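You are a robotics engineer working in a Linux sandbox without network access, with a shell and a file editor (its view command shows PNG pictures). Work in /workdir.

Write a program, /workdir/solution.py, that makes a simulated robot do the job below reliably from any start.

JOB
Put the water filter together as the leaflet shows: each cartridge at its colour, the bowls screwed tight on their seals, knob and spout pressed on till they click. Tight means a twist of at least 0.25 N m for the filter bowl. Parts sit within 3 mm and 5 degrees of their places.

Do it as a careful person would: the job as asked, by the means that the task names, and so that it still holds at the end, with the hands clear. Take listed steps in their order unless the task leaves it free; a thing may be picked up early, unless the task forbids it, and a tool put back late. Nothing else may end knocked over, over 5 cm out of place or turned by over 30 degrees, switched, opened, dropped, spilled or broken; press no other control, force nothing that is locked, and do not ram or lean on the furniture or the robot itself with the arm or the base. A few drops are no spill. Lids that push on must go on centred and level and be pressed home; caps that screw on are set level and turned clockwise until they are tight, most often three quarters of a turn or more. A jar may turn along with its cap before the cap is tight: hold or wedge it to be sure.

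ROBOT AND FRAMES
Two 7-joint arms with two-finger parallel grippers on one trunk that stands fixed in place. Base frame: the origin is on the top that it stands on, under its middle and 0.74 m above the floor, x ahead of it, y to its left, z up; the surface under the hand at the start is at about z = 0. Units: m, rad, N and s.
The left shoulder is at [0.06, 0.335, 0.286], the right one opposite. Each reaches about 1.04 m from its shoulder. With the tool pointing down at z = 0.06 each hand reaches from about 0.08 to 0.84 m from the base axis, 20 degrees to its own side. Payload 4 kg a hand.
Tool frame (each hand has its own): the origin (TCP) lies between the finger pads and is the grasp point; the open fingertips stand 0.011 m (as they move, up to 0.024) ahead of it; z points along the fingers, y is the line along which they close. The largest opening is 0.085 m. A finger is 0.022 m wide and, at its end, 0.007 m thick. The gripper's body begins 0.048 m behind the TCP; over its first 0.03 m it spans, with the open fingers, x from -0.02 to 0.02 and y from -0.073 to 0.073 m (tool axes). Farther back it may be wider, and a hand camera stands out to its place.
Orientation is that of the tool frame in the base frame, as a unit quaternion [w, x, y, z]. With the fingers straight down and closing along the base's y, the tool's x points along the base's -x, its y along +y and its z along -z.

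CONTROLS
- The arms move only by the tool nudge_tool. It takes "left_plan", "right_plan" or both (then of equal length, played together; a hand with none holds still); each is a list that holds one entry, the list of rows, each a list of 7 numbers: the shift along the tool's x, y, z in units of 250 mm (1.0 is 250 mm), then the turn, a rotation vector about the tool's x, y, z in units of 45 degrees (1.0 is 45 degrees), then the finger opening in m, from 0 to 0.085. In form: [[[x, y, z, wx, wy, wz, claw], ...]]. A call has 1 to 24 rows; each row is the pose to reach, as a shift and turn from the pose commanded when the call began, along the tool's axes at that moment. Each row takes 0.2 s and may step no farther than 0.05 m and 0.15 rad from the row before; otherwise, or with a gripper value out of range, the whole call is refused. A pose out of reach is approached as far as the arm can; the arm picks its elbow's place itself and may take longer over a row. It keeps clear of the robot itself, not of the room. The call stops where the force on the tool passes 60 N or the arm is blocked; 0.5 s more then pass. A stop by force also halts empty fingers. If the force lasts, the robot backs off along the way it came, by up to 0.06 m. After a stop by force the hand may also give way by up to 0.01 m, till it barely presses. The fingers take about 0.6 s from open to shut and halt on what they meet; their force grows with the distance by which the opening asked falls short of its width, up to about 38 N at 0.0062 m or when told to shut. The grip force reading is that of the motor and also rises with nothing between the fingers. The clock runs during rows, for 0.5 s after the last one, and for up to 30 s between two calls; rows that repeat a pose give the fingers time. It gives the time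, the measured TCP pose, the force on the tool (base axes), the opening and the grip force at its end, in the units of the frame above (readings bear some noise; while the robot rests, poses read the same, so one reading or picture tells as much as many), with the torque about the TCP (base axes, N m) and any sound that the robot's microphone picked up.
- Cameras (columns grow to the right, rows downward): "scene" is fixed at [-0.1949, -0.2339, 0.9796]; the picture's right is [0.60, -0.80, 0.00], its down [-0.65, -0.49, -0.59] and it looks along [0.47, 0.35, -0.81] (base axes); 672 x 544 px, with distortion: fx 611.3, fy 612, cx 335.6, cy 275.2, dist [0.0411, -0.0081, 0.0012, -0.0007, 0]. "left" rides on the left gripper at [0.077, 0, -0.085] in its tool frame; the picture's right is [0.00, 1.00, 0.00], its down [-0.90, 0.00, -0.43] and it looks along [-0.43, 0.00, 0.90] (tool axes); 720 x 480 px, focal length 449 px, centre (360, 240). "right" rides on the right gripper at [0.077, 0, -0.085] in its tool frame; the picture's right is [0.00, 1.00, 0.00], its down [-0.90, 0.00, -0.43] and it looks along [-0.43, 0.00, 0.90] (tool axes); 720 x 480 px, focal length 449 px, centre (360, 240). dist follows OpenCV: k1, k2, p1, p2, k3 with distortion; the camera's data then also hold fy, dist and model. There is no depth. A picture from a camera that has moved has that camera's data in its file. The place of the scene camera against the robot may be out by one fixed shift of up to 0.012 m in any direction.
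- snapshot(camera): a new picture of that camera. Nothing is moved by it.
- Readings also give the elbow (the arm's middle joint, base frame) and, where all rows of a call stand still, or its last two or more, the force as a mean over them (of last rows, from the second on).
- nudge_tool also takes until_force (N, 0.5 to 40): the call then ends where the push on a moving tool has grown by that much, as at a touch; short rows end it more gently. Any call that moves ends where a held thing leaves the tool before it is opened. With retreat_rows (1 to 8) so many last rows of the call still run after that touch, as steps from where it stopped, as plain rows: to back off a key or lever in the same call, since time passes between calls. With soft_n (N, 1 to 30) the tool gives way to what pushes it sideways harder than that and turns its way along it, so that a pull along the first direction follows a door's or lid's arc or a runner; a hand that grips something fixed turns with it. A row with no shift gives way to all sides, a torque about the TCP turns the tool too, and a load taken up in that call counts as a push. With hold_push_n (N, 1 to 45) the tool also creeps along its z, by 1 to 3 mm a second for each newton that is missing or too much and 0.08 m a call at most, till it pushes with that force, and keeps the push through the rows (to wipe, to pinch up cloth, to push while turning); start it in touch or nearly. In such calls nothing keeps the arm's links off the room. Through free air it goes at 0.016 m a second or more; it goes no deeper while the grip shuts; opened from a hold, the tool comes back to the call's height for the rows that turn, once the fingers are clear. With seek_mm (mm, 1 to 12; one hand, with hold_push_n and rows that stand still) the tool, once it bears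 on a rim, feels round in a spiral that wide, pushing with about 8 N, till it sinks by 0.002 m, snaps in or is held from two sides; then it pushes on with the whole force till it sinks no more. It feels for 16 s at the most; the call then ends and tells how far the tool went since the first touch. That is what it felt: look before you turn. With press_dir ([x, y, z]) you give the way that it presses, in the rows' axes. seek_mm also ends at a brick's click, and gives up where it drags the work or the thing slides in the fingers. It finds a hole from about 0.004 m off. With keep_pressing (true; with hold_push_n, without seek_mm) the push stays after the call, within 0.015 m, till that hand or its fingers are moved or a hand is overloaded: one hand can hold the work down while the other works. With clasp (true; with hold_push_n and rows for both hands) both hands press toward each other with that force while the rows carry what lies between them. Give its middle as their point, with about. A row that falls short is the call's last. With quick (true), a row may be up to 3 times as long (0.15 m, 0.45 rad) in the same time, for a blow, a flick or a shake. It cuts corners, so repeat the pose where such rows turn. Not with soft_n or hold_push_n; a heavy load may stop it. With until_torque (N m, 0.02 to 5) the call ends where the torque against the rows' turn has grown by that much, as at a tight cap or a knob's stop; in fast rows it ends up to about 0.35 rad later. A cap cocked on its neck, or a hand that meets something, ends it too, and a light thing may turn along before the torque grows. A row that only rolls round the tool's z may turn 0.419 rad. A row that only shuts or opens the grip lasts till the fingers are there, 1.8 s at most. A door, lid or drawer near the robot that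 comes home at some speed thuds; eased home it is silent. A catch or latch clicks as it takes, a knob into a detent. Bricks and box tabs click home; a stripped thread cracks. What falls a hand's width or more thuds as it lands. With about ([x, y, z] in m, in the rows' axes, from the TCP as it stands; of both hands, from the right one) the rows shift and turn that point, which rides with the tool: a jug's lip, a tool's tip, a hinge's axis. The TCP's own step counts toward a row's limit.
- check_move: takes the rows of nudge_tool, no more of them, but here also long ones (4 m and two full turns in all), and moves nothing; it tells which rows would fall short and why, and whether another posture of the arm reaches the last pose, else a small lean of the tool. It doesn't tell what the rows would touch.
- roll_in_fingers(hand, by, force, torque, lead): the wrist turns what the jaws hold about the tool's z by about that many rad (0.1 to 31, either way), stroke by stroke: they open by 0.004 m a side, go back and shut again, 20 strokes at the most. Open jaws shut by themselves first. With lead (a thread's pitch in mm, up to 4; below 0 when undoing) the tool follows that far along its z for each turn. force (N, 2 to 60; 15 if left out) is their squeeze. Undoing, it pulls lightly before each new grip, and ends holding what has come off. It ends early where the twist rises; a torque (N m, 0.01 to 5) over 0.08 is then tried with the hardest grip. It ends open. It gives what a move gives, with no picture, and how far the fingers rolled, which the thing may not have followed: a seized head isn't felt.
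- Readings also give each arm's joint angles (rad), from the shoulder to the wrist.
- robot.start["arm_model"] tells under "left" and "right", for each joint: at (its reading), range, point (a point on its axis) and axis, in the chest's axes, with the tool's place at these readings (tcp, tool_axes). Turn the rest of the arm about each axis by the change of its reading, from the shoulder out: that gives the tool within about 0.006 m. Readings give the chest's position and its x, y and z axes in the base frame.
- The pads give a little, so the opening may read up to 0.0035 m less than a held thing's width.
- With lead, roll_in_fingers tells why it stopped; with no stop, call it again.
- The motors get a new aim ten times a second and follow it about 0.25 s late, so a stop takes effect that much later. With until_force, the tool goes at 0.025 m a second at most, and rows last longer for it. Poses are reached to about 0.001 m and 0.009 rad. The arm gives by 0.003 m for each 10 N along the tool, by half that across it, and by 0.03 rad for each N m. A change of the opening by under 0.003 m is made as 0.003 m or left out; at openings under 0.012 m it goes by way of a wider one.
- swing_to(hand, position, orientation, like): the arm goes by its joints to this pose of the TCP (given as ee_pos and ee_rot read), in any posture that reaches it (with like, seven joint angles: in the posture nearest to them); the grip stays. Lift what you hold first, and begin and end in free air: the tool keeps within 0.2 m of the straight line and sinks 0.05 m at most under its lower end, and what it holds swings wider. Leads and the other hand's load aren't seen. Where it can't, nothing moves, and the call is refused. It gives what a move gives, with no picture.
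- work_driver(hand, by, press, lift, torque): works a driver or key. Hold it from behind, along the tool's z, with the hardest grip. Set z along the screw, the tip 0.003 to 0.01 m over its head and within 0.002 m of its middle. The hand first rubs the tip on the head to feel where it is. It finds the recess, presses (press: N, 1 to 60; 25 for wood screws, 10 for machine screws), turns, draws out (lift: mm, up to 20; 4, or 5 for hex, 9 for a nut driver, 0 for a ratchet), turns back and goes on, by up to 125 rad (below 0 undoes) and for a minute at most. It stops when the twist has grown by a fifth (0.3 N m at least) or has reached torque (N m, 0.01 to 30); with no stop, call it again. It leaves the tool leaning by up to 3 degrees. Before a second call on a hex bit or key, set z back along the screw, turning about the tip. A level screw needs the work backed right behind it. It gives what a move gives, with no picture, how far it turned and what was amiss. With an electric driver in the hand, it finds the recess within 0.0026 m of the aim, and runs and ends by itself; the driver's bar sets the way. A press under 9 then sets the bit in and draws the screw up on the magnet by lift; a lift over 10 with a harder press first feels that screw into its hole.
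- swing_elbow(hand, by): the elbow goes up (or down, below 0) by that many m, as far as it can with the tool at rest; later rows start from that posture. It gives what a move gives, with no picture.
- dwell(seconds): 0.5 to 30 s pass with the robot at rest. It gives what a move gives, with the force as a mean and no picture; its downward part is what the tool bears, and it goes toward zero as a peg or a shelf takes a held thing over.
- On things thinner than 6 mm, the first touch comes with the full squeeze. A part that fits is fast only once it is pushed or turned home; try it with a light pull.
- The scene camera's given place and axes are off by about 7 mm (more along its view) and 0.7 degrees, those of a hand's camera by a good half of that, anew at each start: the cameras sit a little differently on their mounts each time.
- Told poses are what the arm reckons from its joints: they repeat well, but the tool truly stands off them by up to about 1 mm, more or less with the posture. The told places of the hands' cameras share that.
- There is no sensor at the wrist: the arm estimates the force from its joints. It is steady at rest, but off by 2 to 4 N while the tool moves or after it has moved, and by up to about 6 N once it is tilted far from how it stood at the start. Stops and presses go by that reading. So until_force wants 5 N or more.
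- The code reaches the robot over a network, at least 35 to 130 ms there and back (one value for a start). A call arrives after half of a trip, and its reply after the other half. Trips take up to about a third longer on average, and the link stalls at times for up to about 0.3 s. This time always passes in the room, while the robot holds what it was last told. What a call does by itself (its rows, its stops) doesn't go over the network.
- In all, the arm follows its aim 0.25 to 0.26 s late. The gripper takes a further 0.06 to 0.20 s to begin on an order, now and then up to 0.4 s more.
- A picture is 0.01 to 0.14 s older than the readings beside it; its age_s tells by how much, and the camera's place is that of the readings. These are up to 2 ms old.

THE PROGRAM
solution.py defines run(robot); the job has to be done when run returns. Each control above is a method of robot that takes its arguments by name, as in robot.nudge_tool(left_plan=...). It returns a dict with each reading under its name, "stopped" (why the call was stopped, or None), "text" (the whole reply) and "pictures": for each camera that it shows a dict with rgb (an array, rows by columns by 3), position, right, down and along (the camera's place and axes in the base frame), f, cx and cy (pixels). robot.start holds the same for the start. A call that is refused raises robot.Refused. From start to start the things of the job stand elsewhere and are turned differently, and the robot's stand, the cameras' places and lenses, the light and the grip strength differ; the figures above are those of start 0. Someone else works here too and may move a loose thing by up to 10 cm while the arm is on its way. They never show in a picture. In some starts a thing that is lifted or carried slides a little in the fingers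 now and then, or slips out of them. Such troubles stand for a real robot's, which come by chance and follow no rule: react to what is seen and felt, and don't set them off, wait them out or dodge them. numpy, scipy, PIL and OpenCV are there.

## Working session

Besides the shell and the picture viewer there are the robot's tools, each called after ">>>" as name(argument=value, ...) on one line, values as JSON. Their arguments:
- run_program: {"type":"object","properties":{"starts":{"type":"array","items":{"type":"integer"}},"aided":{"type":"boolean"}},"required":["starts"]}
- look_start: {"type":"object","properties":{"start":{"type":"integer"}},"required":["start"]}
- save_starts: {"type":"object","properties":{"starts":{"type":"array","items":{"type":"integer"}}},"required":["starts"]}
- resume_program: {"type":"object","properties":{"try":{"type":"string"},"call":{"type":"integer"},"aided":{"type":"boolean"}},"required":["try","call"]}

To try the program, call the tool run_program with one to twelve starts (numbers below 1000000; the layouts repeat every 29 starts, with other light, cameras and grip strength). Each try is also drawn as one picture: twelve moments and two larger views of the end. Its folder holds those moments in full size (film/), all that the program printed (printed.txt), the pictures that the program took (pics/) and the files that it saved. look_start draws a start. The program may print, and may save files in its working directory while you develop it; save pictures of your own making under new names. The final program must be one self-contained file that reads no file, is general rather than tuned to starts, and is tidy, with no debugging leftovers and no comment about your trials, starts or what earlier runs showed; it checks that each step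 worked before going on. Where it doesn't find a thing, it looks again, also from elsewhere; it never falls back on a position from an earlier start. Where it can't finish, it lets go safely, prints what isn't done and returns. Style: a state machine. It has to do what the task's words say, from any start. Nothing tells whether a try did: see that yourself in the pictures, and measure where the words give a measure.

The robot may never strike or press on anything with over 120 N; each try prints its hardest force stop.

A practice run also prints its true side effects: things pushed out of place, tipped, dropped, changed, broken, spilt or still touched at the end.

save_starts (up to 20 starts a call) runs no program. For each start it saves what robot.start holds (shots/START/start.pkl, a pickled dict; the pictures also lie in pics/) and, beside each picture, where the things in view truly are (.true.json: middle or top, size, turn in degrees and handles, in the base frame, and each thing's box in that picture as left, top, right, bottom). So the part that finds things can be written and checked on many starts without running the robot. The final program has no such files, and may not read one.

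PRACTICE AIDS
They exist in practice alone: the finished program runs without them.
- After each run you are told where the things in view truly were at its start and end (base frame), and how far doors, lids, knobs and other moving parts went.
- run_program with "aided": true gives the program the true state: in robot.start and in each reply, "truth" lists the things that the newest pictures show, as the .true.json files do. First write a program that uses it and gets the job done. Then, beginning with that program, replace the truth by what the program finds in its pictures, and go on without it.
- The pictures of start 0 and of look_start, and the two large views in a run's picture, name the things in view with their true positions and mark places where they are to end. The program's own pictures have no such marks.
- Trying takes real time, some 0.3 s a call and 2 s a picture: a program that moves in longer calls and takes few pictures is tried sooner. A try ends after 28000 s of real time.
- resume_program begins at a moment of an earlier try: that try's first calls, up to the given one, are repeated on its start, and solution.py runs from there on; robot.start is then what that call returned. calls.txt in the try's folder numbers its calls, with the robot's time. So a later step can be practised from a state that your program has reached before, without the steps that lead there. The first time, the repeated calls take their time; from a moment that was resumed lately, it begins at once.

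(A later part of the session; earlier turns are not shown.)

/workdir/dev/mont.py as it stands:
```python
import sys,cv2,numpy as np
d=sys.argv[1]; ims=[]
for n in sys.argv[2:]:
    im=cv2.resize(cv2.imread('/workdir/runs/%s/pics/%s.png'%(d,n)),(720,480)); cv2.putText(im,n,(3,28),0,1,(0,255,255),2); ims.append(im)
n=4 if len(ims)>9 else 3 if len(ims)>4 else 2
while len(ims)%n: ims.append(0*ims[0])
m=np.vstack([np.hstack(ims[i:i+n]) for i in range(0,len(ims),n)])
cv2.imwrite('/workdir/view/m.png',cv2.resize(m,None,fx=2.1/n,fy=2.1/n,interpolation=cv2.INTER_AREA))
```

```bash
cd /workdir && cat src/50_scene.py
```

```text
# ---------------------------------------------------------------- what is known of the table

SURE, LIKELY = 0.6, 0.43
ELBOW_ROOM = 0.1


class Part:
    """One part: where it is (None while it is lost), whether it sits on the head, and how often it gave trouble."""

    def __init__(self, kind):
        self.kind, self.frame, self.seated, self.troubles = kind, None, False, 0

    @property
    def middle(self):
        return carry(self.frame, self.kind.middle)


class Scene:
    """The things on the table. Hints are places at which a lost part may be, with their merit and its kind."""

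    def __init__(self, rig):
        self.rig, self.hints = rig, []
        self.head = self.leaflet = self.board = None
        self.parts = [Part(kind) for kind in [SEAL] * 3 + list(CARTRIDGES.values()) + [BOWL] * 3 + [KNOB, SPOUT]]
        self.spout = self.parts[-1]

    def lose(self, part, place=None):
        self.hints.append((1.0, part.kind, part.middle if place is None else place))
        part.frame, part.seated = None, False

    def lost(self):
        return [part for part in self.parts if part.frame is None]

    def known(self):
        return [part for part in self.parts if part.frame is not None]

    def wall(self):
        """Whatever may stand behind the leaflet."""
        shoulders = carry(inverse(self.head), [arm.chain.shoulder for arm in self.rig.arms.values()])
        back = max(carry(inverse(self.head), origin(self.leaflet))[1] + 0.12, shoulders[:, 1].max() + ELBOW_ROOM)
        return Block(self.head, [-1.0, back, 0.0], [1.0, back + 0.5, 1.2])

    def unknown_room(self):
        """Before the table is seen: the space above it, and a wall on each side, unless an arm already is there."""
        arms = self.rig.arms.values()
        beside = max(arm.chain.shoulder[1] for arm in arms) + ELBOW_ROOM
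        walls = [Block(pose(axes=spin(bearing)), [distance, -1.0, 0.0], [distance + 0.5, 1.0, 1.2])
                 for bearing, distance in ((0.0, 0.68), (np.pi / 2, beside), (-np.pi / 2, beside))]
        return [Block(pose(), [0.1, -1.0, 0.0], [1.2, 1.0, 0.28])] + [
            wall for wall in walls
            if all(arm.hand_gap(arm.tool, [wall]) > 0.03 and arm.link_gap(arm.joints, [wall]) > -0.015 for arm in arms)]

    def solids(self, without=None):
        """All that the arms have to keep clear of."""
        if self.leaflet is None:
            return self.unknown_room()
        solids = [TABLE, self.wall()] + head_solids(self.head) + leaflet_solids(self.leaflet)
        solids += [] if self.board is None else board_solids(self.board)
        for part in self.parts:
            if part is not without and part.frame is not None:
                solids += part.kind.solids(part.frame)
            elif part is not without:
                solids.append(Block(pose(), [-0.1, -1.0, 0.0], [1.2, 1.0, 0.06 + part.kind.length]))
        return solids

    def clutter(self, part, on_head=False):
        """What could hide a part in a picture, or pass for it."""
        on_head = on_head or part.kind is SEAL or part.frame is not None and self.over_head(part.middle)
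        others = [other for other in self.known() if other is not part and other.kind is not SEAL]
        return (leaflet_solids(self.leaflet) + ([] if on_head else head_solids(self.head))
                + [solid for other in others for solid in other.kind.solids(other.frame)])

    def over_head(self, point):
        return head_solids(self.head)[0].distance(point * [1, 1, 0]) < 0.005

    def on_boss(self, seal):
        """Whether a seal lies flat round one of the board's bosses."""
        return slant(seal) < 0.14 and min(norm(carry(inverse(self.board), origin(seal)) - boss - SHOULDER * UP)
                                          for boss in BOSSES) < 0.005

    def in_holder(self, spout):
        """Whether the spout's stem is in the holder, be it only a little way."""
        offset = carry(inverse(self.board), origin(spout)) - HOLDER
        return slant(spout) < 0.5 and norm(offset[:2]) < 0.015 and offset[2] < 0.04

    def borne(self, seal):
        """A seal's frame, lifted out of whatever it lies on."""
        frames, balls = raised(seal, np.arange(0.0, 0.005, 0.0005)), SEAL.balls()
        bearers = [TABLE] + board_solids(self.board) + head_solids(self.head)
        gaps = clearance(carry(frames, balls[:, :3]), balls[:, 3], bearers)
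        return frames[np.argmax(gaps > -0.0012)]

    def update(self, views, bar=SURE):
        """Forgets the loose parts that are gone from their places in the views, and takes in those that show."""
        for part in self.known():
            if not part.seated:
                self.follow(part, views)
        kinds = dict.fromkeys(part.kind for part in self.lost() if part.kind is not SPOUT or self.board is not None)
        found = [(merit, kind, frame) for kind in kinds for merit, frame in self.finds(kind, views) if merit > LIKELY]
        for merit, kind, frame in sorted(found, key=lambda item: -item[0]):
            waiting = [part for part in self.lost() if part.kind is kind]
            if waiting and not self.taken(kind, frame):
                if merit > bar:
                    waiting[0].frame = frame
                else:
                    self.hints.append((merit, kind, carry(frame, kind.middle)))
        if self.board is None:
            self.take_in_board(views)

    def follow(self, part, views):
        kind, clutter = part.kind, self.clutter(part)
        views = [view for view in views if in_sight(view, kind, part.frame, clutter) > 0.8]
        upright_spout = kind is SPOUT and slant(part.frame) < 0.5
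        if views and not upright_spout and (before := likeness(views, kind, part.frame, clutter)) < 0.7:
            merit, frame = appraise(views, kind, part.frame, clutter)
            if merit < LIKELY:
                self.lose(part)
            elif likeness(views, kind, frame, clutter) > before + 0.15:
                part.frame = frame

    def finds(self, kind, views):
        """The merits and the frames of all that looks like such a part on the table."""
        clutter, cells = self.clutter(Part(kind), on_head=kind.layer != "grey"), self.cells()
        starts = rough_poses(views, kind, clutter)
        if kind is KNOB and self.board is not None:
            for floor, top in ((DECK, head_solids(self.head)[0]), (BOARD_TOP, board_solids(self.board)[0])):
                starts += [start for start in rough_poses(views, kind, clutter, floor)
                           if top.distance(carry(start, kind.middle) * [1, 1, 0]) < 0.002]
        if kind is SPOUT:
            for upright in (self.board @ IN_HOLDER, self.head @ pose(SOCKET + HANDLING[SPOUT].home * UP)):
                starts += list(upright @ SPINS[::2])
        found = [(merit, frame) for merit, frame in candidates(views, kind, starts, clutter)
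                 if norm((cells - carry(frame, kind.middle))[:, :2]).min() < 0.06]
        if self.board is not None and len(views) > 1 and not any(merit > SURE for merit, _ in found):
            if kind is SPOUT:
                found += candidates(views, kind, tumbled(views, clutter, self.solids(self.spout)), clutter)
            elif kind in CYLINDERS:
                starts = propped(views, kind, self.clutter(Part(kind)) + board_solids(self.board))
                found += [item for item in candidates(views, kind, starts, clutter) if leans(kind, item[1])]
        return [or_leaning(views, kind, merit, frame, clutter) if 0.3 < merit < SURE else (merit, frame)
                for merit, frame in found]

    def taken(self, kind, frame):
        """Whether a known part of the same colour already fills that place."""
        return any(norm(part.middle - carry(frame, kind.middle)) < max(kind.radius, part.kind.radius) + 0.012
                   or clearance(carry(frame, kind.core), 0.0, part.kind.solids(part.frame)) < -0.005
                   for part in self.known() if part.kind.layer == kind.layer)

    def doubt(self):
        """A lost part may have been taken for another of its colour, so those count as lost too."""
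        layers = {part.kind.layer for part in self.lost()}
        for part in self.known():
            if not part.seated and part.kind.layer in layers and part.kind not in (SEAL, SPOUT):
                self.lose(part)

    def take_in_board(self, views):
        """The spout first stands in its holder on the board, under the seals."""
        self.board = find_board(views, self.clutter(Part(BOWL)))
        if self.board is not None:
            self.spout.frame = self.board @ IN_HOLDER

    def move_board(self, board):
        """The light board is easily shifted, and the spout goes with it."""
        if self.spout.frame is not None and self.in_holder(self.spout.frame):
            self.spout.frame = board @ inverse(self.board) @ self.spout.frame
        self.board = board

    def follow_board(self, views):
        clutter = self.clutter(Part(BOWL))
        board, share = max((fit_board(views, self.board, clutter, reach) for reach in (0.004, 0.016)),
                           key=lambda item: item[1])
        if share > 0.55:
            self.move_board(board)

    def follow_props(self, views):
        """Takes in where views from high up show the leaflet and the board; returns whether they show both."""
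        leaflet, board = find_leaflet(views, self.head), find_board(views, self.clutter(Part(BOWL)), self.board)
        if seen := leaflet is not None and apart(leaflet, self.leaflet)[0] < 0.07:
            self.leaflet = leaflet
        if board is not None:
            self.move_board(board)
        return seen and board is not None

    def stretch(self, points):
        """How far points are from the nearer shoulder."""
        return np.min([norm(points - arm.chain.shoulder) for arm in self.rig.arms.values()], axis=0)

    def cells(self):
        """Places all over the table at which a part could be."""
        x, y = np.meshgrid(np.arange(-0.48, 0.67, 0.06), np.arange(-0.48, 0.4, 0.06))
        cells = carry(self.head, np.column_stack([x.ravel(), y.ravel(), np.full(x.size, 0.03)]))
        return cells[(self.stretch(cells) < 1.04) & (cells[:, 0] > -0.06) & (self.wall().distance(cells) > 0)]

    def surroundings(self, part):
        """All that stands on the table besides a part, the robot's own feet included."""
        return self.solids(part)[1:] + MAST + [arm.chain.pedestal() for arm in self.rig.arms.values()]

    def free_spots(self, part, near, count):
        """Bare places on the table, round the head and near a point, where a part can be put down."""
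        x, y = np.meshgrid(np.arange(-0.3, 0.46, 0.04), np.arange(-0.24, 0.13, 0.04))
        spots = carry(self.head, np.column_stack([x.ravel(), y.ravel(), 0 * x.ravel()]))
        needed = 0.03 + max(part.kind.length / 2, part.kind.radius)
        gap = clearance(spots[:, None] + 0.02 * UP, 0.0, self.surroundings(part), care=needed + 0.03)
        way, chosen = norm(spots - origin(self.head)) + norm(spots - near), []
        for i in np.argsort(0.1 * way + 0.1 * ramp(self.stretch(spots), 0.6, 0.8) - gap):
            if gap[i] > needed and spots[i, 0] > 0.15 and all(norm(spots[i] - spot) > 0.1 for spot in chosen):
                chosen.append(spots[i])
        return chosen[:count]

    def ways_out(self, part):
        """Level shifts that take a part into the open, the best first; last, those on which it is turned aside."""
        shifts = np.concatenate([length * axis(self.head @ SPINS, 0) for length in (0.04, 0.08, 0.16, 0.24, 0.3)])
        frames, balls = shifted(part.frame, shifts[:, None] * np.linspace(0.0, 1.0, 13)[:, None]), part.kind.balls()
        gaps = clearance(carry(frames, balls[:, :3]), balls[:, 3], self.surroundings(part), care=0.03)
        rub = np.maximum(min(gaps[0, 0], 0.0) - 0.003 - gaps.min(axis=1), 0.0)
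        useful = (rub < 0.024) & (gaps[:, -1] > min(gaps[0, 0] + 0.008, 0.025))
        remote = ramp(self.stretch(part.middle + shifts), 0.65, 1.05)
        cost = 8 * (norm(shifts) + remote) - 150 * gaps[:, -1] - 30 * gaps.mean(axis=1) + 10000 * rub
        return shifts[useful][np.argsort(cost[useful])]
```

```bash
cd /workdir && cat src/45_finding.py
```

```text
# ---------------------------------------------------------------- finding things

FLAT_PLAY = [0.01, 0.01, 0.0005, 0.0, 0.0, 0.05]


def pooled(views, layer, outlines, frames, gap, solids=()):
    """The contrast of outlines over all views, and how many whole outlines' worth of them is in sight."""
    match, shown = np.sum([contrast(view, view.clear(solids), layer, outlines, frames, gap) for view in views], axis=0)
    return match / np.maximum(shown, 1e-6), shown


def find_head(views):
    """The head is a white body with a green neck; its other circles tell which way round it lies."""
    found = []
    for view in views:
        green = (view.layers["green"] * view.clear() > 0.5).astype(np.uint8)
        _, _, stats, centres = cv2.connectedComponentsWithStats(green)
        spots = view.at_height(centres[1:][stats[1:, cv2.CC_STAT_AREA] > 100], 0.042) * [1, 1, 0]
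        if not len(spots):
            continue
        necks = pose(spots[:, None, None], spin(np.arange(90)[:, None] * np.pi / 45))
        frames = (necks @ pose(-np.array(NECKS))).reshape(-1, 4, 4)
        match = contrast(view, view.clear(), "pale", HEAD_BODY, frames, 0.014)[0]
        for frame in frames[np.argsort(-match)[:8]][np.sort(-match)[:8] < -0.5]:
            frame, share = fit([view], HEAD_STAGES, frame, FLAT_PLAY)
            found.append((share * contrast(view, view.clear(), "pale", HEAD_BODY, frame[None], 0.014)[0][0], frame))
    merit, head = max(found, key=lambda item: item[0], default=(0.0, None))
    return head if merit > 0.5 else None


def neck_colours(views, head):
    """The neck that shows each cartridge's colour, or None where the pictures don't tell."""
    green, light = np.zeros((2, len(NECKS)))
    ring = 0.009 * axis(spin(np.arange(8) * np.pi / 4), 0) + 0.042 * UP
    for view in views:
        pixels = view.project(carry(head, np.array(NECKS)[:, None] + ring))
        if sample(view.clear(), pixels).min() > 0.99:
            green += sample(view.layers["green"], pixels).mean(axis=1)
            light += sample(view.light, pixels).mean(axis=1)
    if green.max() < 0.3:
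        return None
    black, white = sorted(set(range(len(NECKS))) - {green.argmax()}, key=lambda i: light[i])
    return {"white": NECKS[white], "green": NECKS[green.argmax()], "black": NECKS[black]}


def find_leaflet(views, head):
    """The leaflet stands behind the head and faces it."""
    x, y, yaw = np.meshgrid(np.arange(-0.16, 0.25, 0.015), np.arange(0.14, 0.36, 0.012), np.arange(-0.5, 0.51, 0.06))
    frames = head @ pose(np.column_stack([x.ravel(), y.ravel(), 0 * x.ravel()]), spin(yaw.ravel()))
    match, shown = pooled(views, "grey", LEAFLET_EDGES, frames, 0.012, head_solids(head)[:1])
    best = np.argmax(match * shown / (shown + 0.3))
    stages = [(LEAFLET_EDGES, "grey", reach) for reach in (0.02, 0.01)]
    return fit(views, stages, frames[best], FLAT_PLAY)[0] if match[best] > 0.5 and shown[best] > 0.3 else None


def fit_board(views, board, solids=(), reach=0.004):
    stages = [(BOARD_EDGES, None, close) for close in (0.016, 0.008, 0.004, 0.002, 0.0015) if close <= reach]
    return fit(views, stages, board, [reach, reach / 2, 0.0, 0.0, 0.0, 5 * reach], solids)


def hangs(view, board, height):
    """Whether a view shows the board lifted by that much at its holder, and not flat."""
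    lifted = board @ pose(BOARD_END, lean(-height / norm(HOLDER - BOARD_END))) @ pose(-BOARD_END)
    return fit_board([view], lifted)[1] > max(fit_board([view], board)[1] + 0.15, 0.55)


def plank_poses(views, solids):
    """Rough poses of the board, wherever the views show wood that is lighter than the table's."""
    woods = [cv2.blur(view.layers["pine"] * view.clear(solids), (41, 41))[::4, ::4] > 0.35 for view in views]
    spots = np.vstack([view.at_height(4 * np.argwhere(wood)[:, ::-1], BOARD_TOP) for view, wood in zip(views, woods)])
    spots = np.unique(np.round(spots / 0.008), axis=0) * [0.008, 0.008, 0.0]
    middles = pose(spots[::len(spots) // 800 + 1, None], spin(np.arange(60) * np.pi / 60))
    return middles.reshape(-1, 4, 4) @ pose(-BOARD_MIDDLE)


def find_board(views, solids, before=None):
    """The seals on its bosses tell which way round the board lies; later on, it lies much as it did before."""
    def merits(frames):
        match, shown = pooled(views, "pine", BOARD_PLANK, frames, 0.007, solids)
        return match * shown / (shown + 0.3)

    planks = plank_poses(views, solids)
    if not len(planks) or (merit := merits(planks)).max() < 0.38:
        return None
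    if before is not None and merit.max() < merits(before[None])[0] + 0.05:
        return before
    stages = [(BOARD_PLANK, "pine", reach) for reach in (0.008, 0.004)]
    plank = fit(views, stages, planks[merit.argmax()], FLAT_PLAY, solids)[0]
    ways = np.stack([plank, plank @ pose(2 * BOARD_MIDDLE, spin(np.pi))])
    if before is None:
        rows = ways[:, None] @ pose(np.array(BOSSES) + SHOULDER * UP)
        votes = np.array([pooled(views, "red", SEAL.outline, row, 0.003, solids)[0].mean() for row in rows])
    else:
        votes = axis(ways, 0) @ axis(before, 0)
    return fit_board(views, ways[votes.argmax()], solids)[0] if np.ptp(votes) > 0.25 else None


def guesses(view, kind, floors, solids):
    """Rough poses in which a part would explain what the view shows, the likeliest first."""
    clear = view.clear(solids)
    scale = view.focal / view.camera[2, 3]
    mask = (view.layers[kind.layer] > 0.5).astype(np.uint8)
    wide = cv2.distanceTransform(mask, cv2.DIST_L2, 3) > 0.05 * scale
    mask[(cv2.distanceTransform(1 - wide.astype(np.uint8), cv2.DIST_L2, 3) < 0.055 * scale) | (clear == 0)] = 0
    nearness = cv2.distanceTransform(1 - mask, cv2.DIST_L2, 3) / scale
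    step = max(round(kind.gap * scale), 2)
    seeds = step * np.argwhere(nearness[::step, ::step] < (kind.radius if kind is SEAL else 0.002))[:, ::-1]
    covered = np.where(clear > 0, ramp(nearness, 0.004, 0.0), 0.6).astype(np.float32)
    frames = []
    for rest in (raised(rest, floor) for floor in floors for rest in kind.rests):
        shifts = view.at_height(seeds, carry(rest, kind.middle)[2]) * [1, 1, 0]
        cover = sample(covered, view.project(carry(rest, kind.core) + shifts[:, None])).mean(axis=1)
        frames.append(shifted(rest, shifts[cover > 0.55]))
    frames = np.concatenate(frames)
    frames = frames[::len(frames) // 12000 + 1]
    if len(frames):
        match, shown = contrast(view, clear, kind.layer, kind.rough, frames, 1.25 * kind.gap)
        merit = match / np.maximum(shown, 0.7)
        while merit.max() > 0.3:
            best = frames[merit.argmax()]
            near = norm(carry(frames, kind.middle) - carry(best, kind.middle)) < max(kind.radius, 0.025)
            merit[near & (np.abs(slant(frames) - slant(best)) < 1.0)] = 0.0
            yield best


def creep(seeds, points, merit, count):
    """Random poses that bring one of the points onto a seed creep toward the best merit in ever smaller steps."""
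    if not len(seeds):
        return np.zeros((0, 4, 4))
    chance = np.random.default_rng(0)
    frames = pose(chance.choice(seeds, count), turn(2 * chance.normal(size=(count, 3))))
    frames = frames @ pose(-chance.choice(points, count))
    for width in np.geomspace(0.014, 0.002, 12):
        frames = frames[np.argsort(-merit(frames, width))[:round(50 * count * width ** 2)]]
        steps = 0.6 * width * np.linspace(0.0, 1.0, 40)[:, None] * chance.normal(size=(len(frames), 40, 6))
        tries = frames[:, None] @ pose(steps[..., :3], turn(steps[..., 3:] * [20, 20, 40]))
        frames = tries[np.arange(len(tries)), merit(tries, width).argmax(axis=1)]
    return frames


def propped(views, kind, props):
    """Rough poses of a cartridge or a bowl that leans on the props, from as much of it as shows against the table."""
    core = kind.core - kind.middle
    rings = np.linspace(-1.0, 1.0, 6)[:, None, None] * kind.middle + kind.radius * axis(SPINS[::3], 0)
    signs = [(2 * view.layers[kind.layer] - 1) * view.clear(props) for view in views]

    def merit(frames, width):
        flat, match = frames.reshape(-1, 4, 4), 0.0
        for view, sign in zip(views, signs):
            _, pixels, normals, lengths = trace(view, kind.rough, flat @ pose(-kind.middle))
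            step = normals * ((0.002 + width) * view.focal / norm(origin(flat) - origin(view.camera)))[:, None, None]
            edge = np.minimum(sample(sign, pixels - step), -sample(sign, pixels + step))
            match += np.sum(lengths * edge, axis=1) / (lengths.sum(axis=1) + 1e-9) / len(views)
        gaps = [clearance(carry(flat, half), -0.003, [TABLE] + props) for half in rings.reshape(2, -1, 3)]
        return (match - 0.3 * ramp(np.abs(gaps), 0.005, 0.005 + 3 * width).sum(axis=0)).reshape(frames.shape[:-2])

    seeds = np.concatenate([view.at_height(6 * np.argwhere(cv2.erode(sign, np.ones((13, 13)))[::6, ::6] > 0)[:, ::-1],
                                           height) for view, sign in zip(views, signs)
                            for height in np.arange(0.015, 0.09, 0.01)])
    shown = np.min([sample(sign, view.project(seeds)) for view, sign in zip(views, signs)], axis=0) >= 0
    near = np.abs(clearance(seeds[:, None], 0.0, props, care=0.1) - 0.045) < 0.04
    frames = creep(seeds[shown & near], core, merit, 20000)
    return list(frames[merit(frames, 0.002) > 0.12] @ pose(-kind.middle))


def tumbled(views, solids, bearers):
    """Rough poses of a spout that leans on the bearers, from its streak in all the views."""
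    line, reach = SPOUT.outline[0].middles - SPOUT.middle, 0.03
    streaks = [(view.layers["streak"] * view.clear(solids) > 0.5).astype(np.uint8) for view in views]
    maps = [ramp(cv2.distanceTransform(1 - streak, cv2.DIST_L2, 3), reach * view.focal / view.camera[2, 3], 0.0)
            for view, streak in zip(views, streaks)]

    def misses(points):
        return reach * (1 - np.array([sample(near, view.project(points)) for view, near in zip(views, maps)]))

    def merit(frames, width):
        points = carry(frames, line)
        unborne = ramp(np.abs(clearance(points, 0.004, bearers)), 0.003, 0.003 + 3 * width)
        return np.exp(-misses(points) / width).mean(axis=(0, -1)) - 0.2 * unborne - ramp(slant(frames), 2.0, 2.5)

    pixels = 3 * np.argwhere(streaks[0][::3, ::3])[:, ::-1]
    seeds = np.concatenate([views[0].at_height(pixels, height) for height in np.arange(0.004, 0.16, 0.004)])
    return list(creep(seeds[misses(seeds).max(axis=0) < 0.001], line, merit, 60000) @ pose(-SPOUT.middle))


def fit_about(views, stages, frame, pivot, play, solids=()):
    """Fits a part whose play is given along and about the axes of another frame, the pivot."""
    to_part = inverse(pivot) @ frame

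    def placed(outline):
        def seen(eyes):
            points, outward, stretch = outline(carry(inverse(to_part), eyes))
            return carry(to_part, points), outward @ to_part[:3, :3].T, stretch @ to_part[:3, :3].T
        return seen

    stages = [([placed(outline) for outline in outlines], layer, reach) for outlines, layer, reach in stages]
    pivot, share = fit(views, stages, pivot, play, solids)
    return pivot @ to_part, share


def refit(views, kind, frame, reach, solids=(), resting=False):
    """Fits a part near a pose. One that is resting can only shift and turn on what bears it."""
    play = [reach, reach, 0.0, 0.0, 0.0, 0.2] if resting else [reach] * 3 + [20 * reach] * 3
    return fit_about(views, kind.stages(reach), frame, pose(carry(frame, kind.middle)), play, solids)


def offset_from(view, kind, frame, solids):
    """How far sideways of a frame a close view shows the resting part; None if it isn't thereabouts."""
    middle, play = carry(frame, kind.middle), [0.004, 0.004, 0.001, 0.0, 0.0, 0.2]
    seen, share = fit_about([view], kind.stages(0.004), frame, pose(middle), play, solids)
    near = share > 0.3 and norm((origin(seen) - origin(frame))[:2]) < 0.005
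    return (carry(seen, kind.middle) - middle) * [1, 1, 0] if near else None


def sits(view, kind, home, solids):
    """Whether a view shows the part at its place on the head."""
    if kind is SEAL:
        askew, share = refit([view], kind, raised(home, 0.01), 0.007, solids)
        if share > 0.5 and apart(askew, home)[0] > 0.008:
            return False
        frame, share = refit([view], kind, home, 0.003, solids)
    else:
        stages = [(kind.details, None, reach) for reach in (0.003, 0.002, 0.001)]
        frame, share = fit([view], stages, home, [0.002, 0.002, 0.0003, 0.02, 0.02, 0.1 * (kind is SPOUT)], solids)
    distance, angle = apart(frame, home)
    return share > 0.5 and distance < 0.0045 and (angle if kind is SPOUT else slant(frame)) < 0.1


def fit_in_hand(views, tool, kind, frame, taken):
    """Where a held part truly is. Since the hand took it, at the pose taken, it may have slid down and swung."""
    play = [0.003, 0.002, 0.003, 0.2, 0.15, 0.1] if kind is SEAL else [0.003, 0.0004, 0.003, 0.008, 0.06, 0.008]
    was_up = tool[:3, :3] @ taken[2, :3]
    ups = unit([UP, UP + was_up, was_up]) if was_up[2] < 0.9 else [UP]
    tries = [(tool, 0.0015, 0.0)]
    for (slide, up), swing in itertools.product([(0, UP), *itertools.product((1, 2, 3), ups)], range(-2, 3)):
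        pivot = shifted(tool, -0.008 * slide * up) @ pose(axes=lean(0.12 * swing))
        tries.append((pivot, 0.007, 0.05 + 0.03 * (slide + abs(swing))))
    best, merit = frame, 0.35
    for pivot, reach, doubt in tries:
        held, share = fit_about(views, kind.stages(reach), pivot @ inverse(tool) @ frame, pivot, play)
        if share - doubt > merit:
            best, merit = held, share - doubt
    return best


def in_sight(view, kind, frame, solids):
    return contrast(view, view.clear(solids), kind.layer, kind.outline, frame[None], kind.gap)[1][0]


def likeness(views, kind, frame, solids):
    """How much of a part's outline at that pose has its colour inside and not outside, from 0 to 1."""
    match, shown = np.hstack([contrast(view, view.clear(solids), kind.layer, kind.outline, frame[None], kind.gap)
                              for view in views])
    return float(match.sum() / max(shown.sum(), 1e-6) * min(shown.max() / 0.75, 1.0))


def right_shade(views, kind, frame, solids):
    """One if a white or black cartridge looks as it should, nil if not, and between if no view tells.

    Light and shade make their sides much alike, but only the black one is darker than its own collars.
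    """
    if kind not in (CARTRIDGES["white"], CARTRIDGES["black"]):
        return 1.0
    around = axis(spin(np.arange(16) * np.pi / 8), 0)
    heights = np.array([0.025, 0.04, 0.052, 0.064, 0.079, 0.002, 0.005, 0.008, 0.096, 0.099, 0.102])
    points, sides, collars = carry(frame, heights[:, None, None] * UP + kind.radius * around), [], []
    for view in views:
        pixels = view.project(points)
        facing = np.sum(around @ frame[:3, :3].T * unit(origin(view.camera) - points), axis=-1) > 0.25
        light, shown = sample(view.light, pixels), facing & (sample(view.clear(solids), pixels) > 0.99)
        if shown[:5].sum() > 3 and shown[5:].any():
            sides.append(np.median(light[:5][shown[:5]]))
            collars.append(max(np.median(ring[seen]) for ring, seen in zip(light[5:], shown[5:]) if seen.any()))
    if not sides:
        return 0.65
    ringed = np.mean(collars) - np.mean(sides) > 0.55
    return float(ringed if kind is CARTRIDGES["black"] else not ringed and np.mean(sides) > -0.5)


def turned_over(kind, frame):
    return frame @ pose(kind.length * UP, np.diag([1.0, -1.0, -1.0]))


def hollowness(views, frame):
    """Above nil if the end of a knob at that frame shows a dark hole, below if it is plain, nil if it is hidden."""
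    around, votes = KNOB.radius * axis(spin(np.arange(16) * np.pi / 8), 0), []
    for view in views:
        inner, outer = (view.project(carry(frame, share * around)) for share in (0.12, 0.75))
        if sample(view.clear(), outer).min() > 0.99 and axis(frame) @ unit(origin(frame) - origin(view.camera)) > 0.25:
            votes.append(np.median(sample(view.light, outer)) - np.median(sample(view.light, inner)) - 0.2)
    return float(np.clip(np.mean(votes), -0.2, 0.2)) if votes else 0.0


def leans(kind, frame):
    return kind in CYLINDERS and abs(math.sin(2 * slant(frame))) > 0.3


def appraise_leaning(views, kind, frame, solids):
    """What a part leans on lies behind it: its edges are sought there too, its colour only against the table."""
    hiding = [solid for solid in solids if clearance(carry(frame, kind.core), kind.radius, [solid]) > 0.025]
    views = [view for view in views if in_sight(view, kind, frame, hiding) > 0.3]
    if not views:
        return 0.0, frame
    for reach in (0.014, 0.005):
        frame, share = refit(views, kind, frame, reach, hiding)
    match, shown = pooled(views, kind.layer, kind.outline, frame[None], kind.gap, solids)
    merit = (0.6 * share + 0.4 * match[0] * min(shown[0] / 0.5, 1.0)) * (1.0 if len(views) > 1 else 0.65)
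    return merit * right_shade(views, kind, frame, hiding), frame


def appraise(views, kind, frame, solids, resting=True):
    """Fits a part near a pose; returns how well edges and colour bear it out, from 0 to 1, and its frame.

    A colourless part stands out only against the table.
    """
    if leans(kind, frame):
        return appraise_leaning(views, kind, frame, solids)
    views = [view for view in views if in_sight(view, kind, frame, solids) > 0.3]
    if not views:
        return 0.0, frame
    frame, merit = refit(views, kind, frame, 0.007, solids, resting and kind is not SEAL)
    if kind.layer not in ("grey", "streak") or kind.lowest(frame) < BOARD_TOP:
        merit += (likeness(views, kind, frame, solids) - merit) * (0.45 if kind in (BOWL, SPOUT) else 0.6)
    if kind is KNOB:
        merit += 0.25 * (hollowness(views, frame) - hollowness(views, turned_over(kind, frame)))
    return merit * right_shade(views, kind, frame, solids), frame


def same_pose(kind, a, b):
    if kind is SPOUT:
        return norm(carry(a, kind.core) - carry(b, kind.core)).max() < 0.008
    return norm(carry(a, kind.middle) - carry(b, kind.middle)) < 0.004 and abs(axis(a) @ axis(b)) > 0.98


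def candidates(views, kind, starts, solids):
    """The appraisals of a part at rough poses, either way round where its ends differ, the best first."""
    found, tried = [], []
    for start in starts:
        if not any(same_pose(kind, start, other) for other in tried):
            ends = [start, turned_over(kind, start)] if kind in (BOWL, KNOB) else [start]
            found += [appraise(views, kind, end, solids) for end in ends]
            tried += [start, found[-1][1]]
    return sorted(found, key=lambda item: -item[0])


def or_leaning(views, kind, merit, frame, solids):
    """An appraisal of a part that rests flat, unless the views fit much better with one that leans on something."""
    if sum(in_sight(view, kind, frame, solids) > 0.3 for view in views) < 2:
        return merit, frame
    leaning = appraise(views, kind, frame, solids, resting=False)
    askew = kind is SPOUT and slant(frame) > 0.3 and carry(frame, kind.middle)[2] > 0.01
    return leaning if leaning[0] > merit + 0.12 * (not askew) else (merit, frame)


def rough_poses(views, kind, solids, floor=0.0):
    floors = (floor, SHOULDER, DECK) if kind is SEAL else (floor,)
    return [guess for view in views for guess in itertools.islice(guesses(view, kind, floors, solids), 8)]


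def measure(views, kind, frame, solids):
    """The merit and the pose of a part near a frame, and whether the views leave no doubt which way round it is."""
    near = [guess for guess in rough_poses(views, kind, solids)
            if norm(carry(guess, kind.middle) - carry(frame, kind.middle)) < 0.02 + kind.length / 4]
    found = candidates(views, kind, [frame] + near, solids)
    merit, frame = found[0]
    rivals = [rival for rival, other in found if axis(other) @ axis(frame) < 0.8]
    sure = kind not in (BOWL, KNOB) or all(rival < merit - 0.04 for rival in rivals)
    return (*or_leaning(views, kind, merit, frame, solids), sure)
```

```bash
cd /workdir && python dev/mont.py 097_start627 120_right 127_right 143_left 147_left 153_left 156_left 159_left 162_left 169_left 172_left 175_left 178_left 184_left 187_left 196_right 215_left && cp view/m.png view/m1.png && python dev/mont.py 097_start627 218_left 225_right 237_right 254_left 258_left 261_left 264_left 272_right 292_left 295_left 302_right 312_right 329_left 332_left 336_left 342_left && cp view/m.png view/m2.png
```

```text
(no output)
```

View /workdir/view/m1.png

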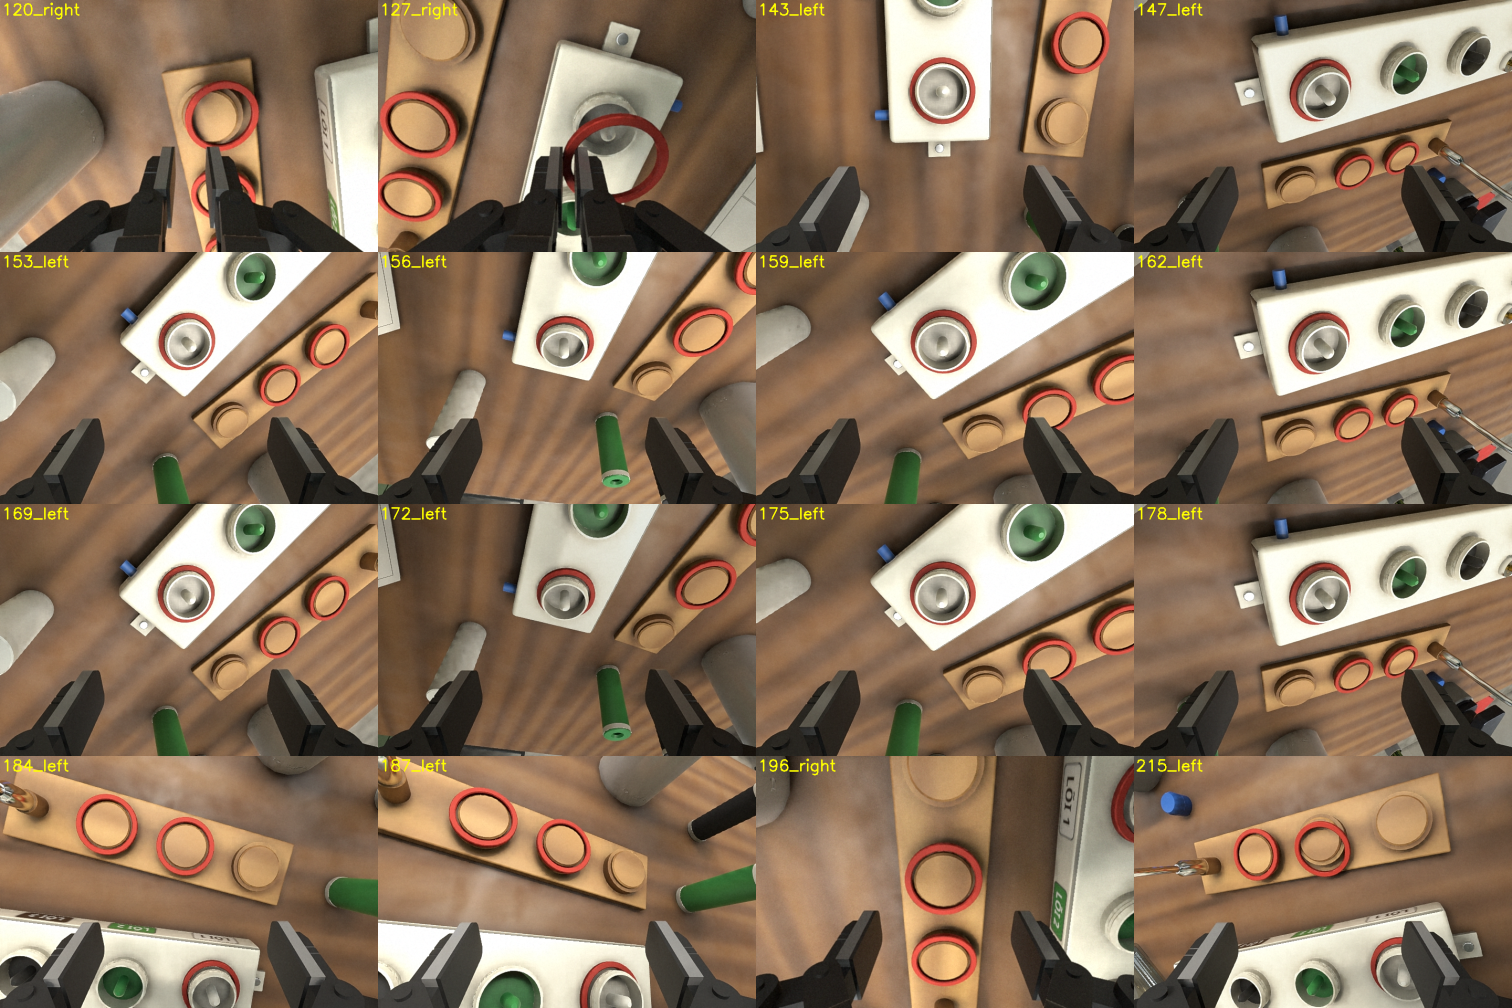

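View /workdir/view/m2.png

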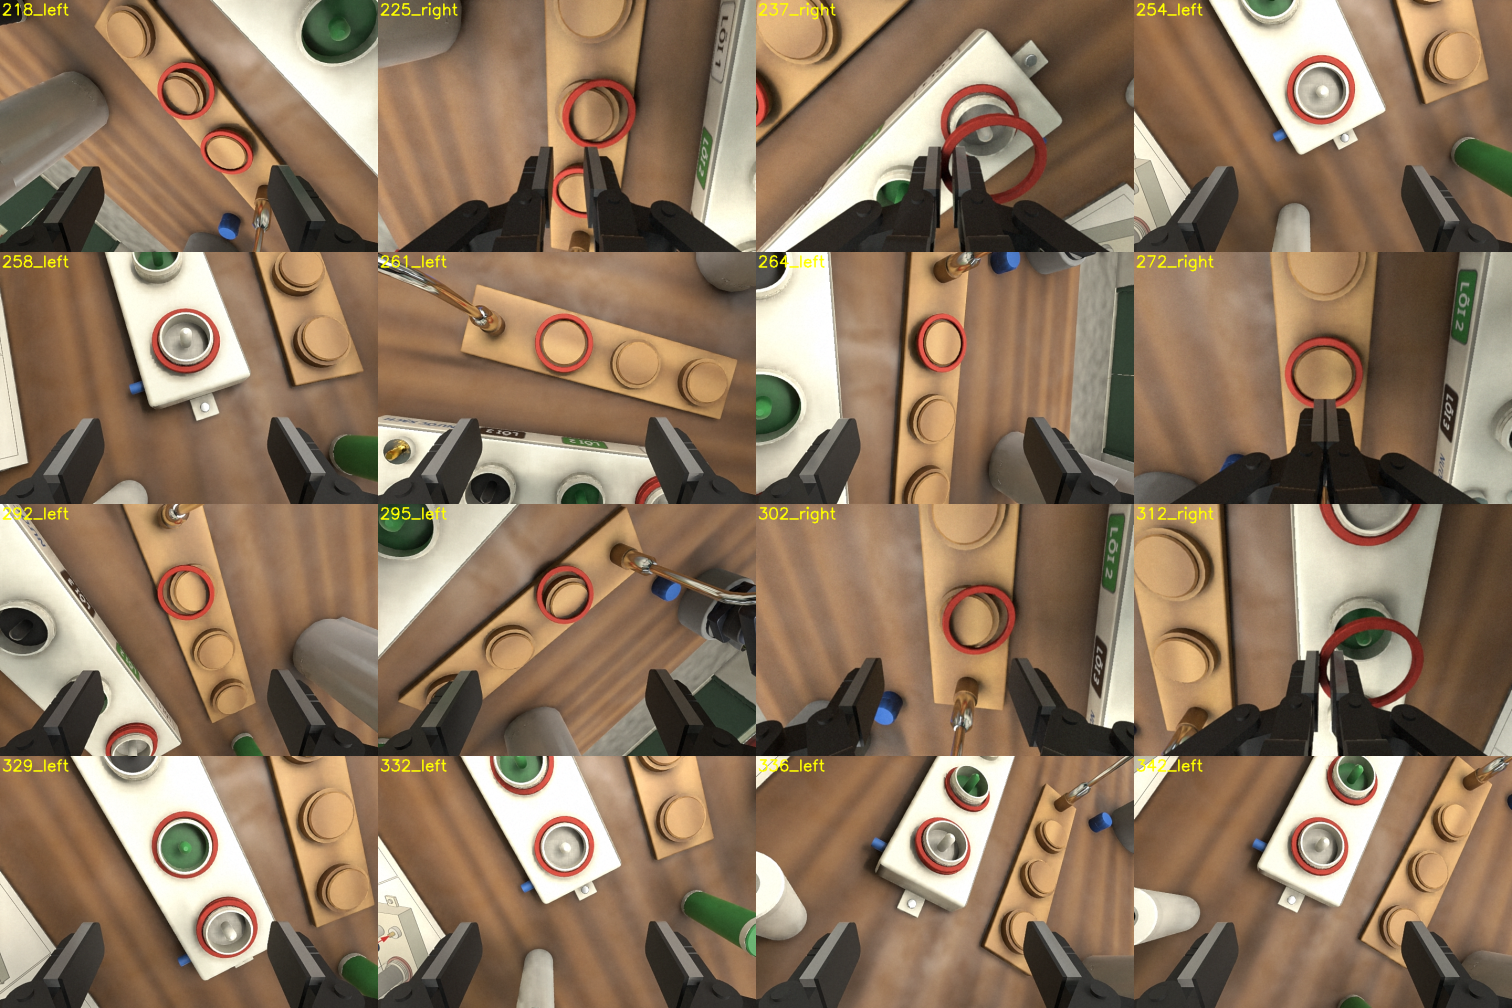

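```bash
cd /workdir && ls dev && cat dev/bd1.py && cat dev/build.sh && cat src/30_views.py
```

```text
base.py
bd1.py
bd2.py
bd3.py
bd4.py
bd5.py
bd6.py
bd7.py
boards.pkl
build.sh
c1.py
c10.py
c11.py
c2.py
c3.py
c4.py
c5.py
c6.py
c7.py
c8.py
c9.py
col.py
d1.py
data.py
dg1.py
e1.py
e2.py
e3.py
e4.py
e5.py
e6.py
e_a.py
ed.py
f1.py
f2.py
f3.py
f4.py
f5.py
f6.py
f7.py
fake.py
final_057.py
final_066.py
final_072.py
final_091.py
final_092.py
final_094.py
final_097.py
g1.py
g2.py
g3.py
g4.py
g5.py
geo0.py
heads.pkl
hooks.py
k0.pkl
kin.py
lastpics.py
ld.py
lf1.py
lf2.py
lint.py
m1.py
mc.py
mc2.py
mc3.py
mc4.py
mem.py
mkres.py
mont.py
montage.py
o_bd.py
o_cap.py
o_d1.py
o_d2.py
o_d3.py
o_d4.py
o_d5.py
o_dr.py
o_drop.py
o_fall.py
o_ks.py
o_lf.py
o_miss.py
o_mix.py
o_noseal.py
o_res.py
o_s.py
o_sd.py
o_seals.py
o_so.py
p1.py
pr1.py
pr2.py
pr3.py
pr4.py
pr5.py
q1.py
q10.py
q11.py
q12.py
q13.py
q2.py
q3.py
q5.py
q6.py
q7.py
q8.py
q9.py
r1.py
r2.py
r3.py
r4.py
r5.py
rp.py
s1.py
s2.py
s3.py
s4.py
s5.py
sb.sh
shape.py
sim.py
sl1.py
stock.pkl
sv1.py
sv2.py
sv3.py
sv4.py
sv5.py
sv6.py
t1.py
t2.py
t3.py
t4.py
t5.py
t6.py
v1.py
v2.py
v3.py
v4.py
w1.py
w10.py
w2.py
w3.py
w4.py
w5.py
w6.py
w7.py
w8.py
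w9.py
x1.py
x2.py
x_common.py
x_knob_ok.py
x_mast.py
x_rel.py
x_run.py
x_seal_ok.py
x_swing.py
xb.sh
z1.py
z10.py
z11.py
z12.py
z13.py
z14.py
z15.py
z16.py
z2.py
z3.py
z4.py
z5.py
z6.py
z7.py
z8.py
z9.py
from data import *
import json
def truth_board(n):
    for f in glob.glob('/workdir/shots/%d/pics/000_*.true.json'%(n%29)):
        for t in json.load(open(f))['things']:
            if t['name']=='spout':
                return pose([*t['centre'][:2],0],spin(np.radians(t['yaw']-90)))@pose([-0.184,0,0])
def files_of(d):
    return sorted([f for f in glob.glob('/workdir/runs/%s/pics/*.png'%d) if not os.path.basename(f).startswith('000_')],key=lambda f:int(os.path.basename(f).split('_')[0]))
def view_of(r,f,opening=0.085):
    j=json.load(open(f[:-4]+'.json')); hand=f[:-4].split('_')[-1]
    tool=pose(j['position'],Rotation.from_matrix(np.array([j['right'],j['down'],j['along']]).T).as_matrix())@inverse(CAMERA_MOUNT)
    r.reading={**r.reading,hand+'_ee_pos':origin(tool),hand+'_ee_rot':np.roll(Rotation.from_matrix(tool[:3,:3]).as_quat(),1),hand+'_grip_width':opening}
    rgb=cv2.cvtColor(cv2.imread(f),cv2.COLOR_BGR2RGB); a=r.arms[hand]
    v=View({**j,'rgb':rgb},a); v.raw=rgb; v.name=os.path.basename(f)[:-4]; v.robot=MAST+[a.chain.pedestal(),a.other.chain.pedestal()]
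    return v
def stock(d):
    """scene and views as take_stock had them"""
    r=rig_for('/workdir/runs/'+d); V=[]; F=files_of(d); sc=Scene(r)
    for i,f in enumerate(F[:8]):
        V.append(view_of(r,f))
        if i>=2 and (h:=find_head(V)) is not None and (l:=find_leaflet(V,h)) is not None: break
    else: return None
    sc.head,sc.leaflet=h,l
    W=[view_of(r,f) for f in F[len(V):len(V)+4]]
    for a in dict.fromkeys(v.arm for v in W):
        vs=[v for v in W if v.arm is a]; head=fit(vs[:1],HEAD_STAGES,sc.head,FLAT_PLAY)[0]
        for _ in range(2): head,share=fit(vs,HEAD_STAGES,pose(origin(head)*[1,1,0],head[:3,:3]),[0.01,0.01,0.0002,0,0,0.03],calibrate=True)
        if share<0.65: return None
        sc.head=head
    return sc,V+W
if __name__=='__main__':
    d='094_start616'; sc,V=stock(d); T=truth_board(616); print(len(V),origin(T))
    for p in sc.parts[3:]: p.frame=None
    fb=m.fit_board
    def fb2(views,board,solids=(),reach=0.004):
        b,s=fb(views,board,solids,reach); print('  start',np.round(apart(board,T),3),'end',np.round(apart(b,T),3),'share %.3f'%s); return b,s
    m.fit_board=fb2
    sc.update(V); print([(p.kind.name,None if p.frame is None else p.middle.round(3)) for p in sc.parts]); print(apart(sc.board,T))
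cd /workdir; if [ "$1" = final ]; then cat src/[0-9]*.py > solution.py; else cat src/[0-9]*.py dev/hooks.py $1 > solution.py; fi; python -c "import ast;ast.parse(open('solution.py').read())"; python -m pyflakes solution.py 2>/dev/null | head
# ---------------------------------------------------------------- pictures

def sample(image, pixels):
    """The picture's values at any stack of pixels; zero outside."""
    flat = np.clip(pixels.reshape(-1, 2), -9.0, 9999.0).astype(np.float32)
    grid = np.resize(flat, (len(flat) // 512 + 1, 512, 2))
    values = cv2.remap(image, grid, None, cv2.INTER_LINEAR)
    return values.reshape((-1,) + image.shape[2:])[:len(flat)].reshape(pixels.shape[:-1] + image.shape[2:])


def finger_hulls(opening):
    """Corner points, in the tool's frame, of the fingers and the links that carry them."""
    tip, half = fingertip(opening), opening / 2
    pad = [(0.0115, half + out, tip - back) for out in (-0.001, 0.0085) for back in (-0.001, 0.04)]
    heel = [(0.0135, half + out, tip - back)
            for out, back in ((0.0, 0.036), (0.009, 0.012), (0.024, 0.04), (0.0, 0.05))]
    link = [(0.02, half + 0.026, tip - 0.036), (0.02, half - 0.004, tip - 0.036), (0.02, 0.005, -0.062),
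            (0.02, 0.075, -0.055)]
    return [np.array([(a * x, b * y, z) for x, y, z in hull for a in (-1, 1)])
            for hull in (pad, heel, link) for b in (-1, 1)]


def colour_layers(rgb):
    """Brightness against the table's wood, and for each colour how far each pixel has it (0 to 1)."""
    red, green, blue = np.moveaxis(np.log(rgb), 2, 0)
    tints = np.dstack([red - blue, red + blue - 2 * green, (red + green + blue) / 3])
    wooden = (tints[::4, ::4, 0] > 0.38) & (np.abs(tints[::4, ::4, 1]) < 0.2)
    wood = np.median(tints[::4, ::4][wooden], axis=0) if wooden.sum() > 200 else np.float32([0.57, 0.0, 4.6])
    neutral = float(np.clip(wood[0] - 0.4, 0.1, 0.3))
    cold = (wood[0] - tints[..., 0]) / (wood[0] - neutral)
    purple, light = tints[..., 1] - wood[1], tints[..., 2] - wood[2]
    pigment = (1 - cold) * np.exp(light)
    layers = {"red": ramp(purple, 0.15, 0.45) * ramp(-cold, 0.0, 0.3),
              "green": ramp(-purple, 0.2, 0.6) * ramp(green - red, -0.05, 0.1)}
    layers["blue"] = ramp(blue - red + neutral, 0.22, 0.45) * (1 - layers["green"])
    plain = 1 - np.max(list(layers.values()), axis=0)
    layers["grey"] = plain * ramp(cold, 0.2, 0.55) * ramp(pigment, 0.6, 0.35)
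    layers["pale"] = layers["grey"] * ramp(light, -0.3, 0.1)
    layers["pine"] = plain * ramp(-purple, 0.03, 0.07) * ramp(light, -0.1, 0.15) * ramp(cold, 0.7, 0.4)
    layers["bright"] = ramp(light, -1.2, 1.2)
    glint = cv2.morphologyEx(blue, cv2.MORPH_TOPHAT, cv2.getStructuringElement(cv2.MORPH_ELLIPSE, (15, 15)))
    layers["streak"] = ramp(glint, 0.15, 0.5) * ramp(layers["grey"], 0.0, 0.4)
    return light, layers


class View:
    """One picture of a hand's camera."""

    def __init__(self, picture, arm):
        axes = Rotation.from_matrix(np.array([picture[key] for key in ("right", "down", "along")]).T).as_matrix()
        self.told, self.arm, self.tool, self.opening = pose(picture["position"], axes), arm, arm.tool, arm.width
        self.focal, self.centre = picture["f"], np.array([picture["cx"], picture["cy"]]) - 0.5
        self.robot = MAST + [arm.chain.pedestal()] + arm.other.chain.solids(arm.other.joints)
        self.rgb = cv2.GaussianBlur(picture["rgb"].astype(np.float32), (0, 0), 0.7)
        self.light, self.layers = colour_layers(cv2.GaussianBlur(self.rgb, (0, 0), 0.7) + 6)

    @property
    def camera(self):
        return self.told @ self.arm.lens

    def move(self, change):
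        """Takes the view over into another measure of the room."""
        self.told, self.tool = change @ self.told, change @ self.tool

    def pixels(self, seen):
        """The pixels of points given in the camera's frame."""
        return seen[..., :2] / np.maximum(seen[..., 2:], 0.005) * self.focal + self.centre

    def project(self, points):
        return self.pixels(carry(inverse(self.camera), points))

    def at_height(self, pixels, height):
        """The points at that height that the pixels show."""
        rays = np.column_stack([(pixels - self.centre) / self.focal, np.ones(len(pixels))]) @ self.camera[:3, :3].T
        return origin(self.camera) + rays * (height - self.camera[2, 3]) / np.minimum(rays[:, 2:], -0.05)

    def clear(self, solids=()):
        """One where neither the robot nor any of the solids is in the picture, else zero."""
        mask = np.ones(self.light.shape, np.float32)
        hulls = [carry(self.tool, hull) for hull in finger_hulls(self.opening)]
        for hull in hulls + [solid.corners() for solid in self.robot + list(solids)]:
            seen = carry(inverse(self.camera), hull)
            front, behind = seen[seen[:, 2] > 0.01], seen[seen[:, 2] <= 0.01]
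            shares = (front[:, None, 2:] - 0.01) / (front[:, None, 2:] - behind[:, 2:])
            seen = np.vstack([front, (front[:, None] + shares * (behind - front[:, None])).reshape(-1, 3)])
            if len(seen):
                cv2.fillConvexPoly(mask, cv2.convexHull(np.clip(self.pixels(seen), -3e4, 3e4).astype(np.int32)), 0.0)
        return cv2.erode(mask, np.ones((7, 7), np.uint8), borderValue=0.0)

    def shows(self, points, margin):
        """Which of the points are in the picture with that much around them."""
        room = cv2.distanceTransform(self.clear().astype(np.uint8), cv2.DIST_L2, 3)
        return sample(room, self.project(points)) * norm(points - origin(self.camera)) > margin * self.focal
```

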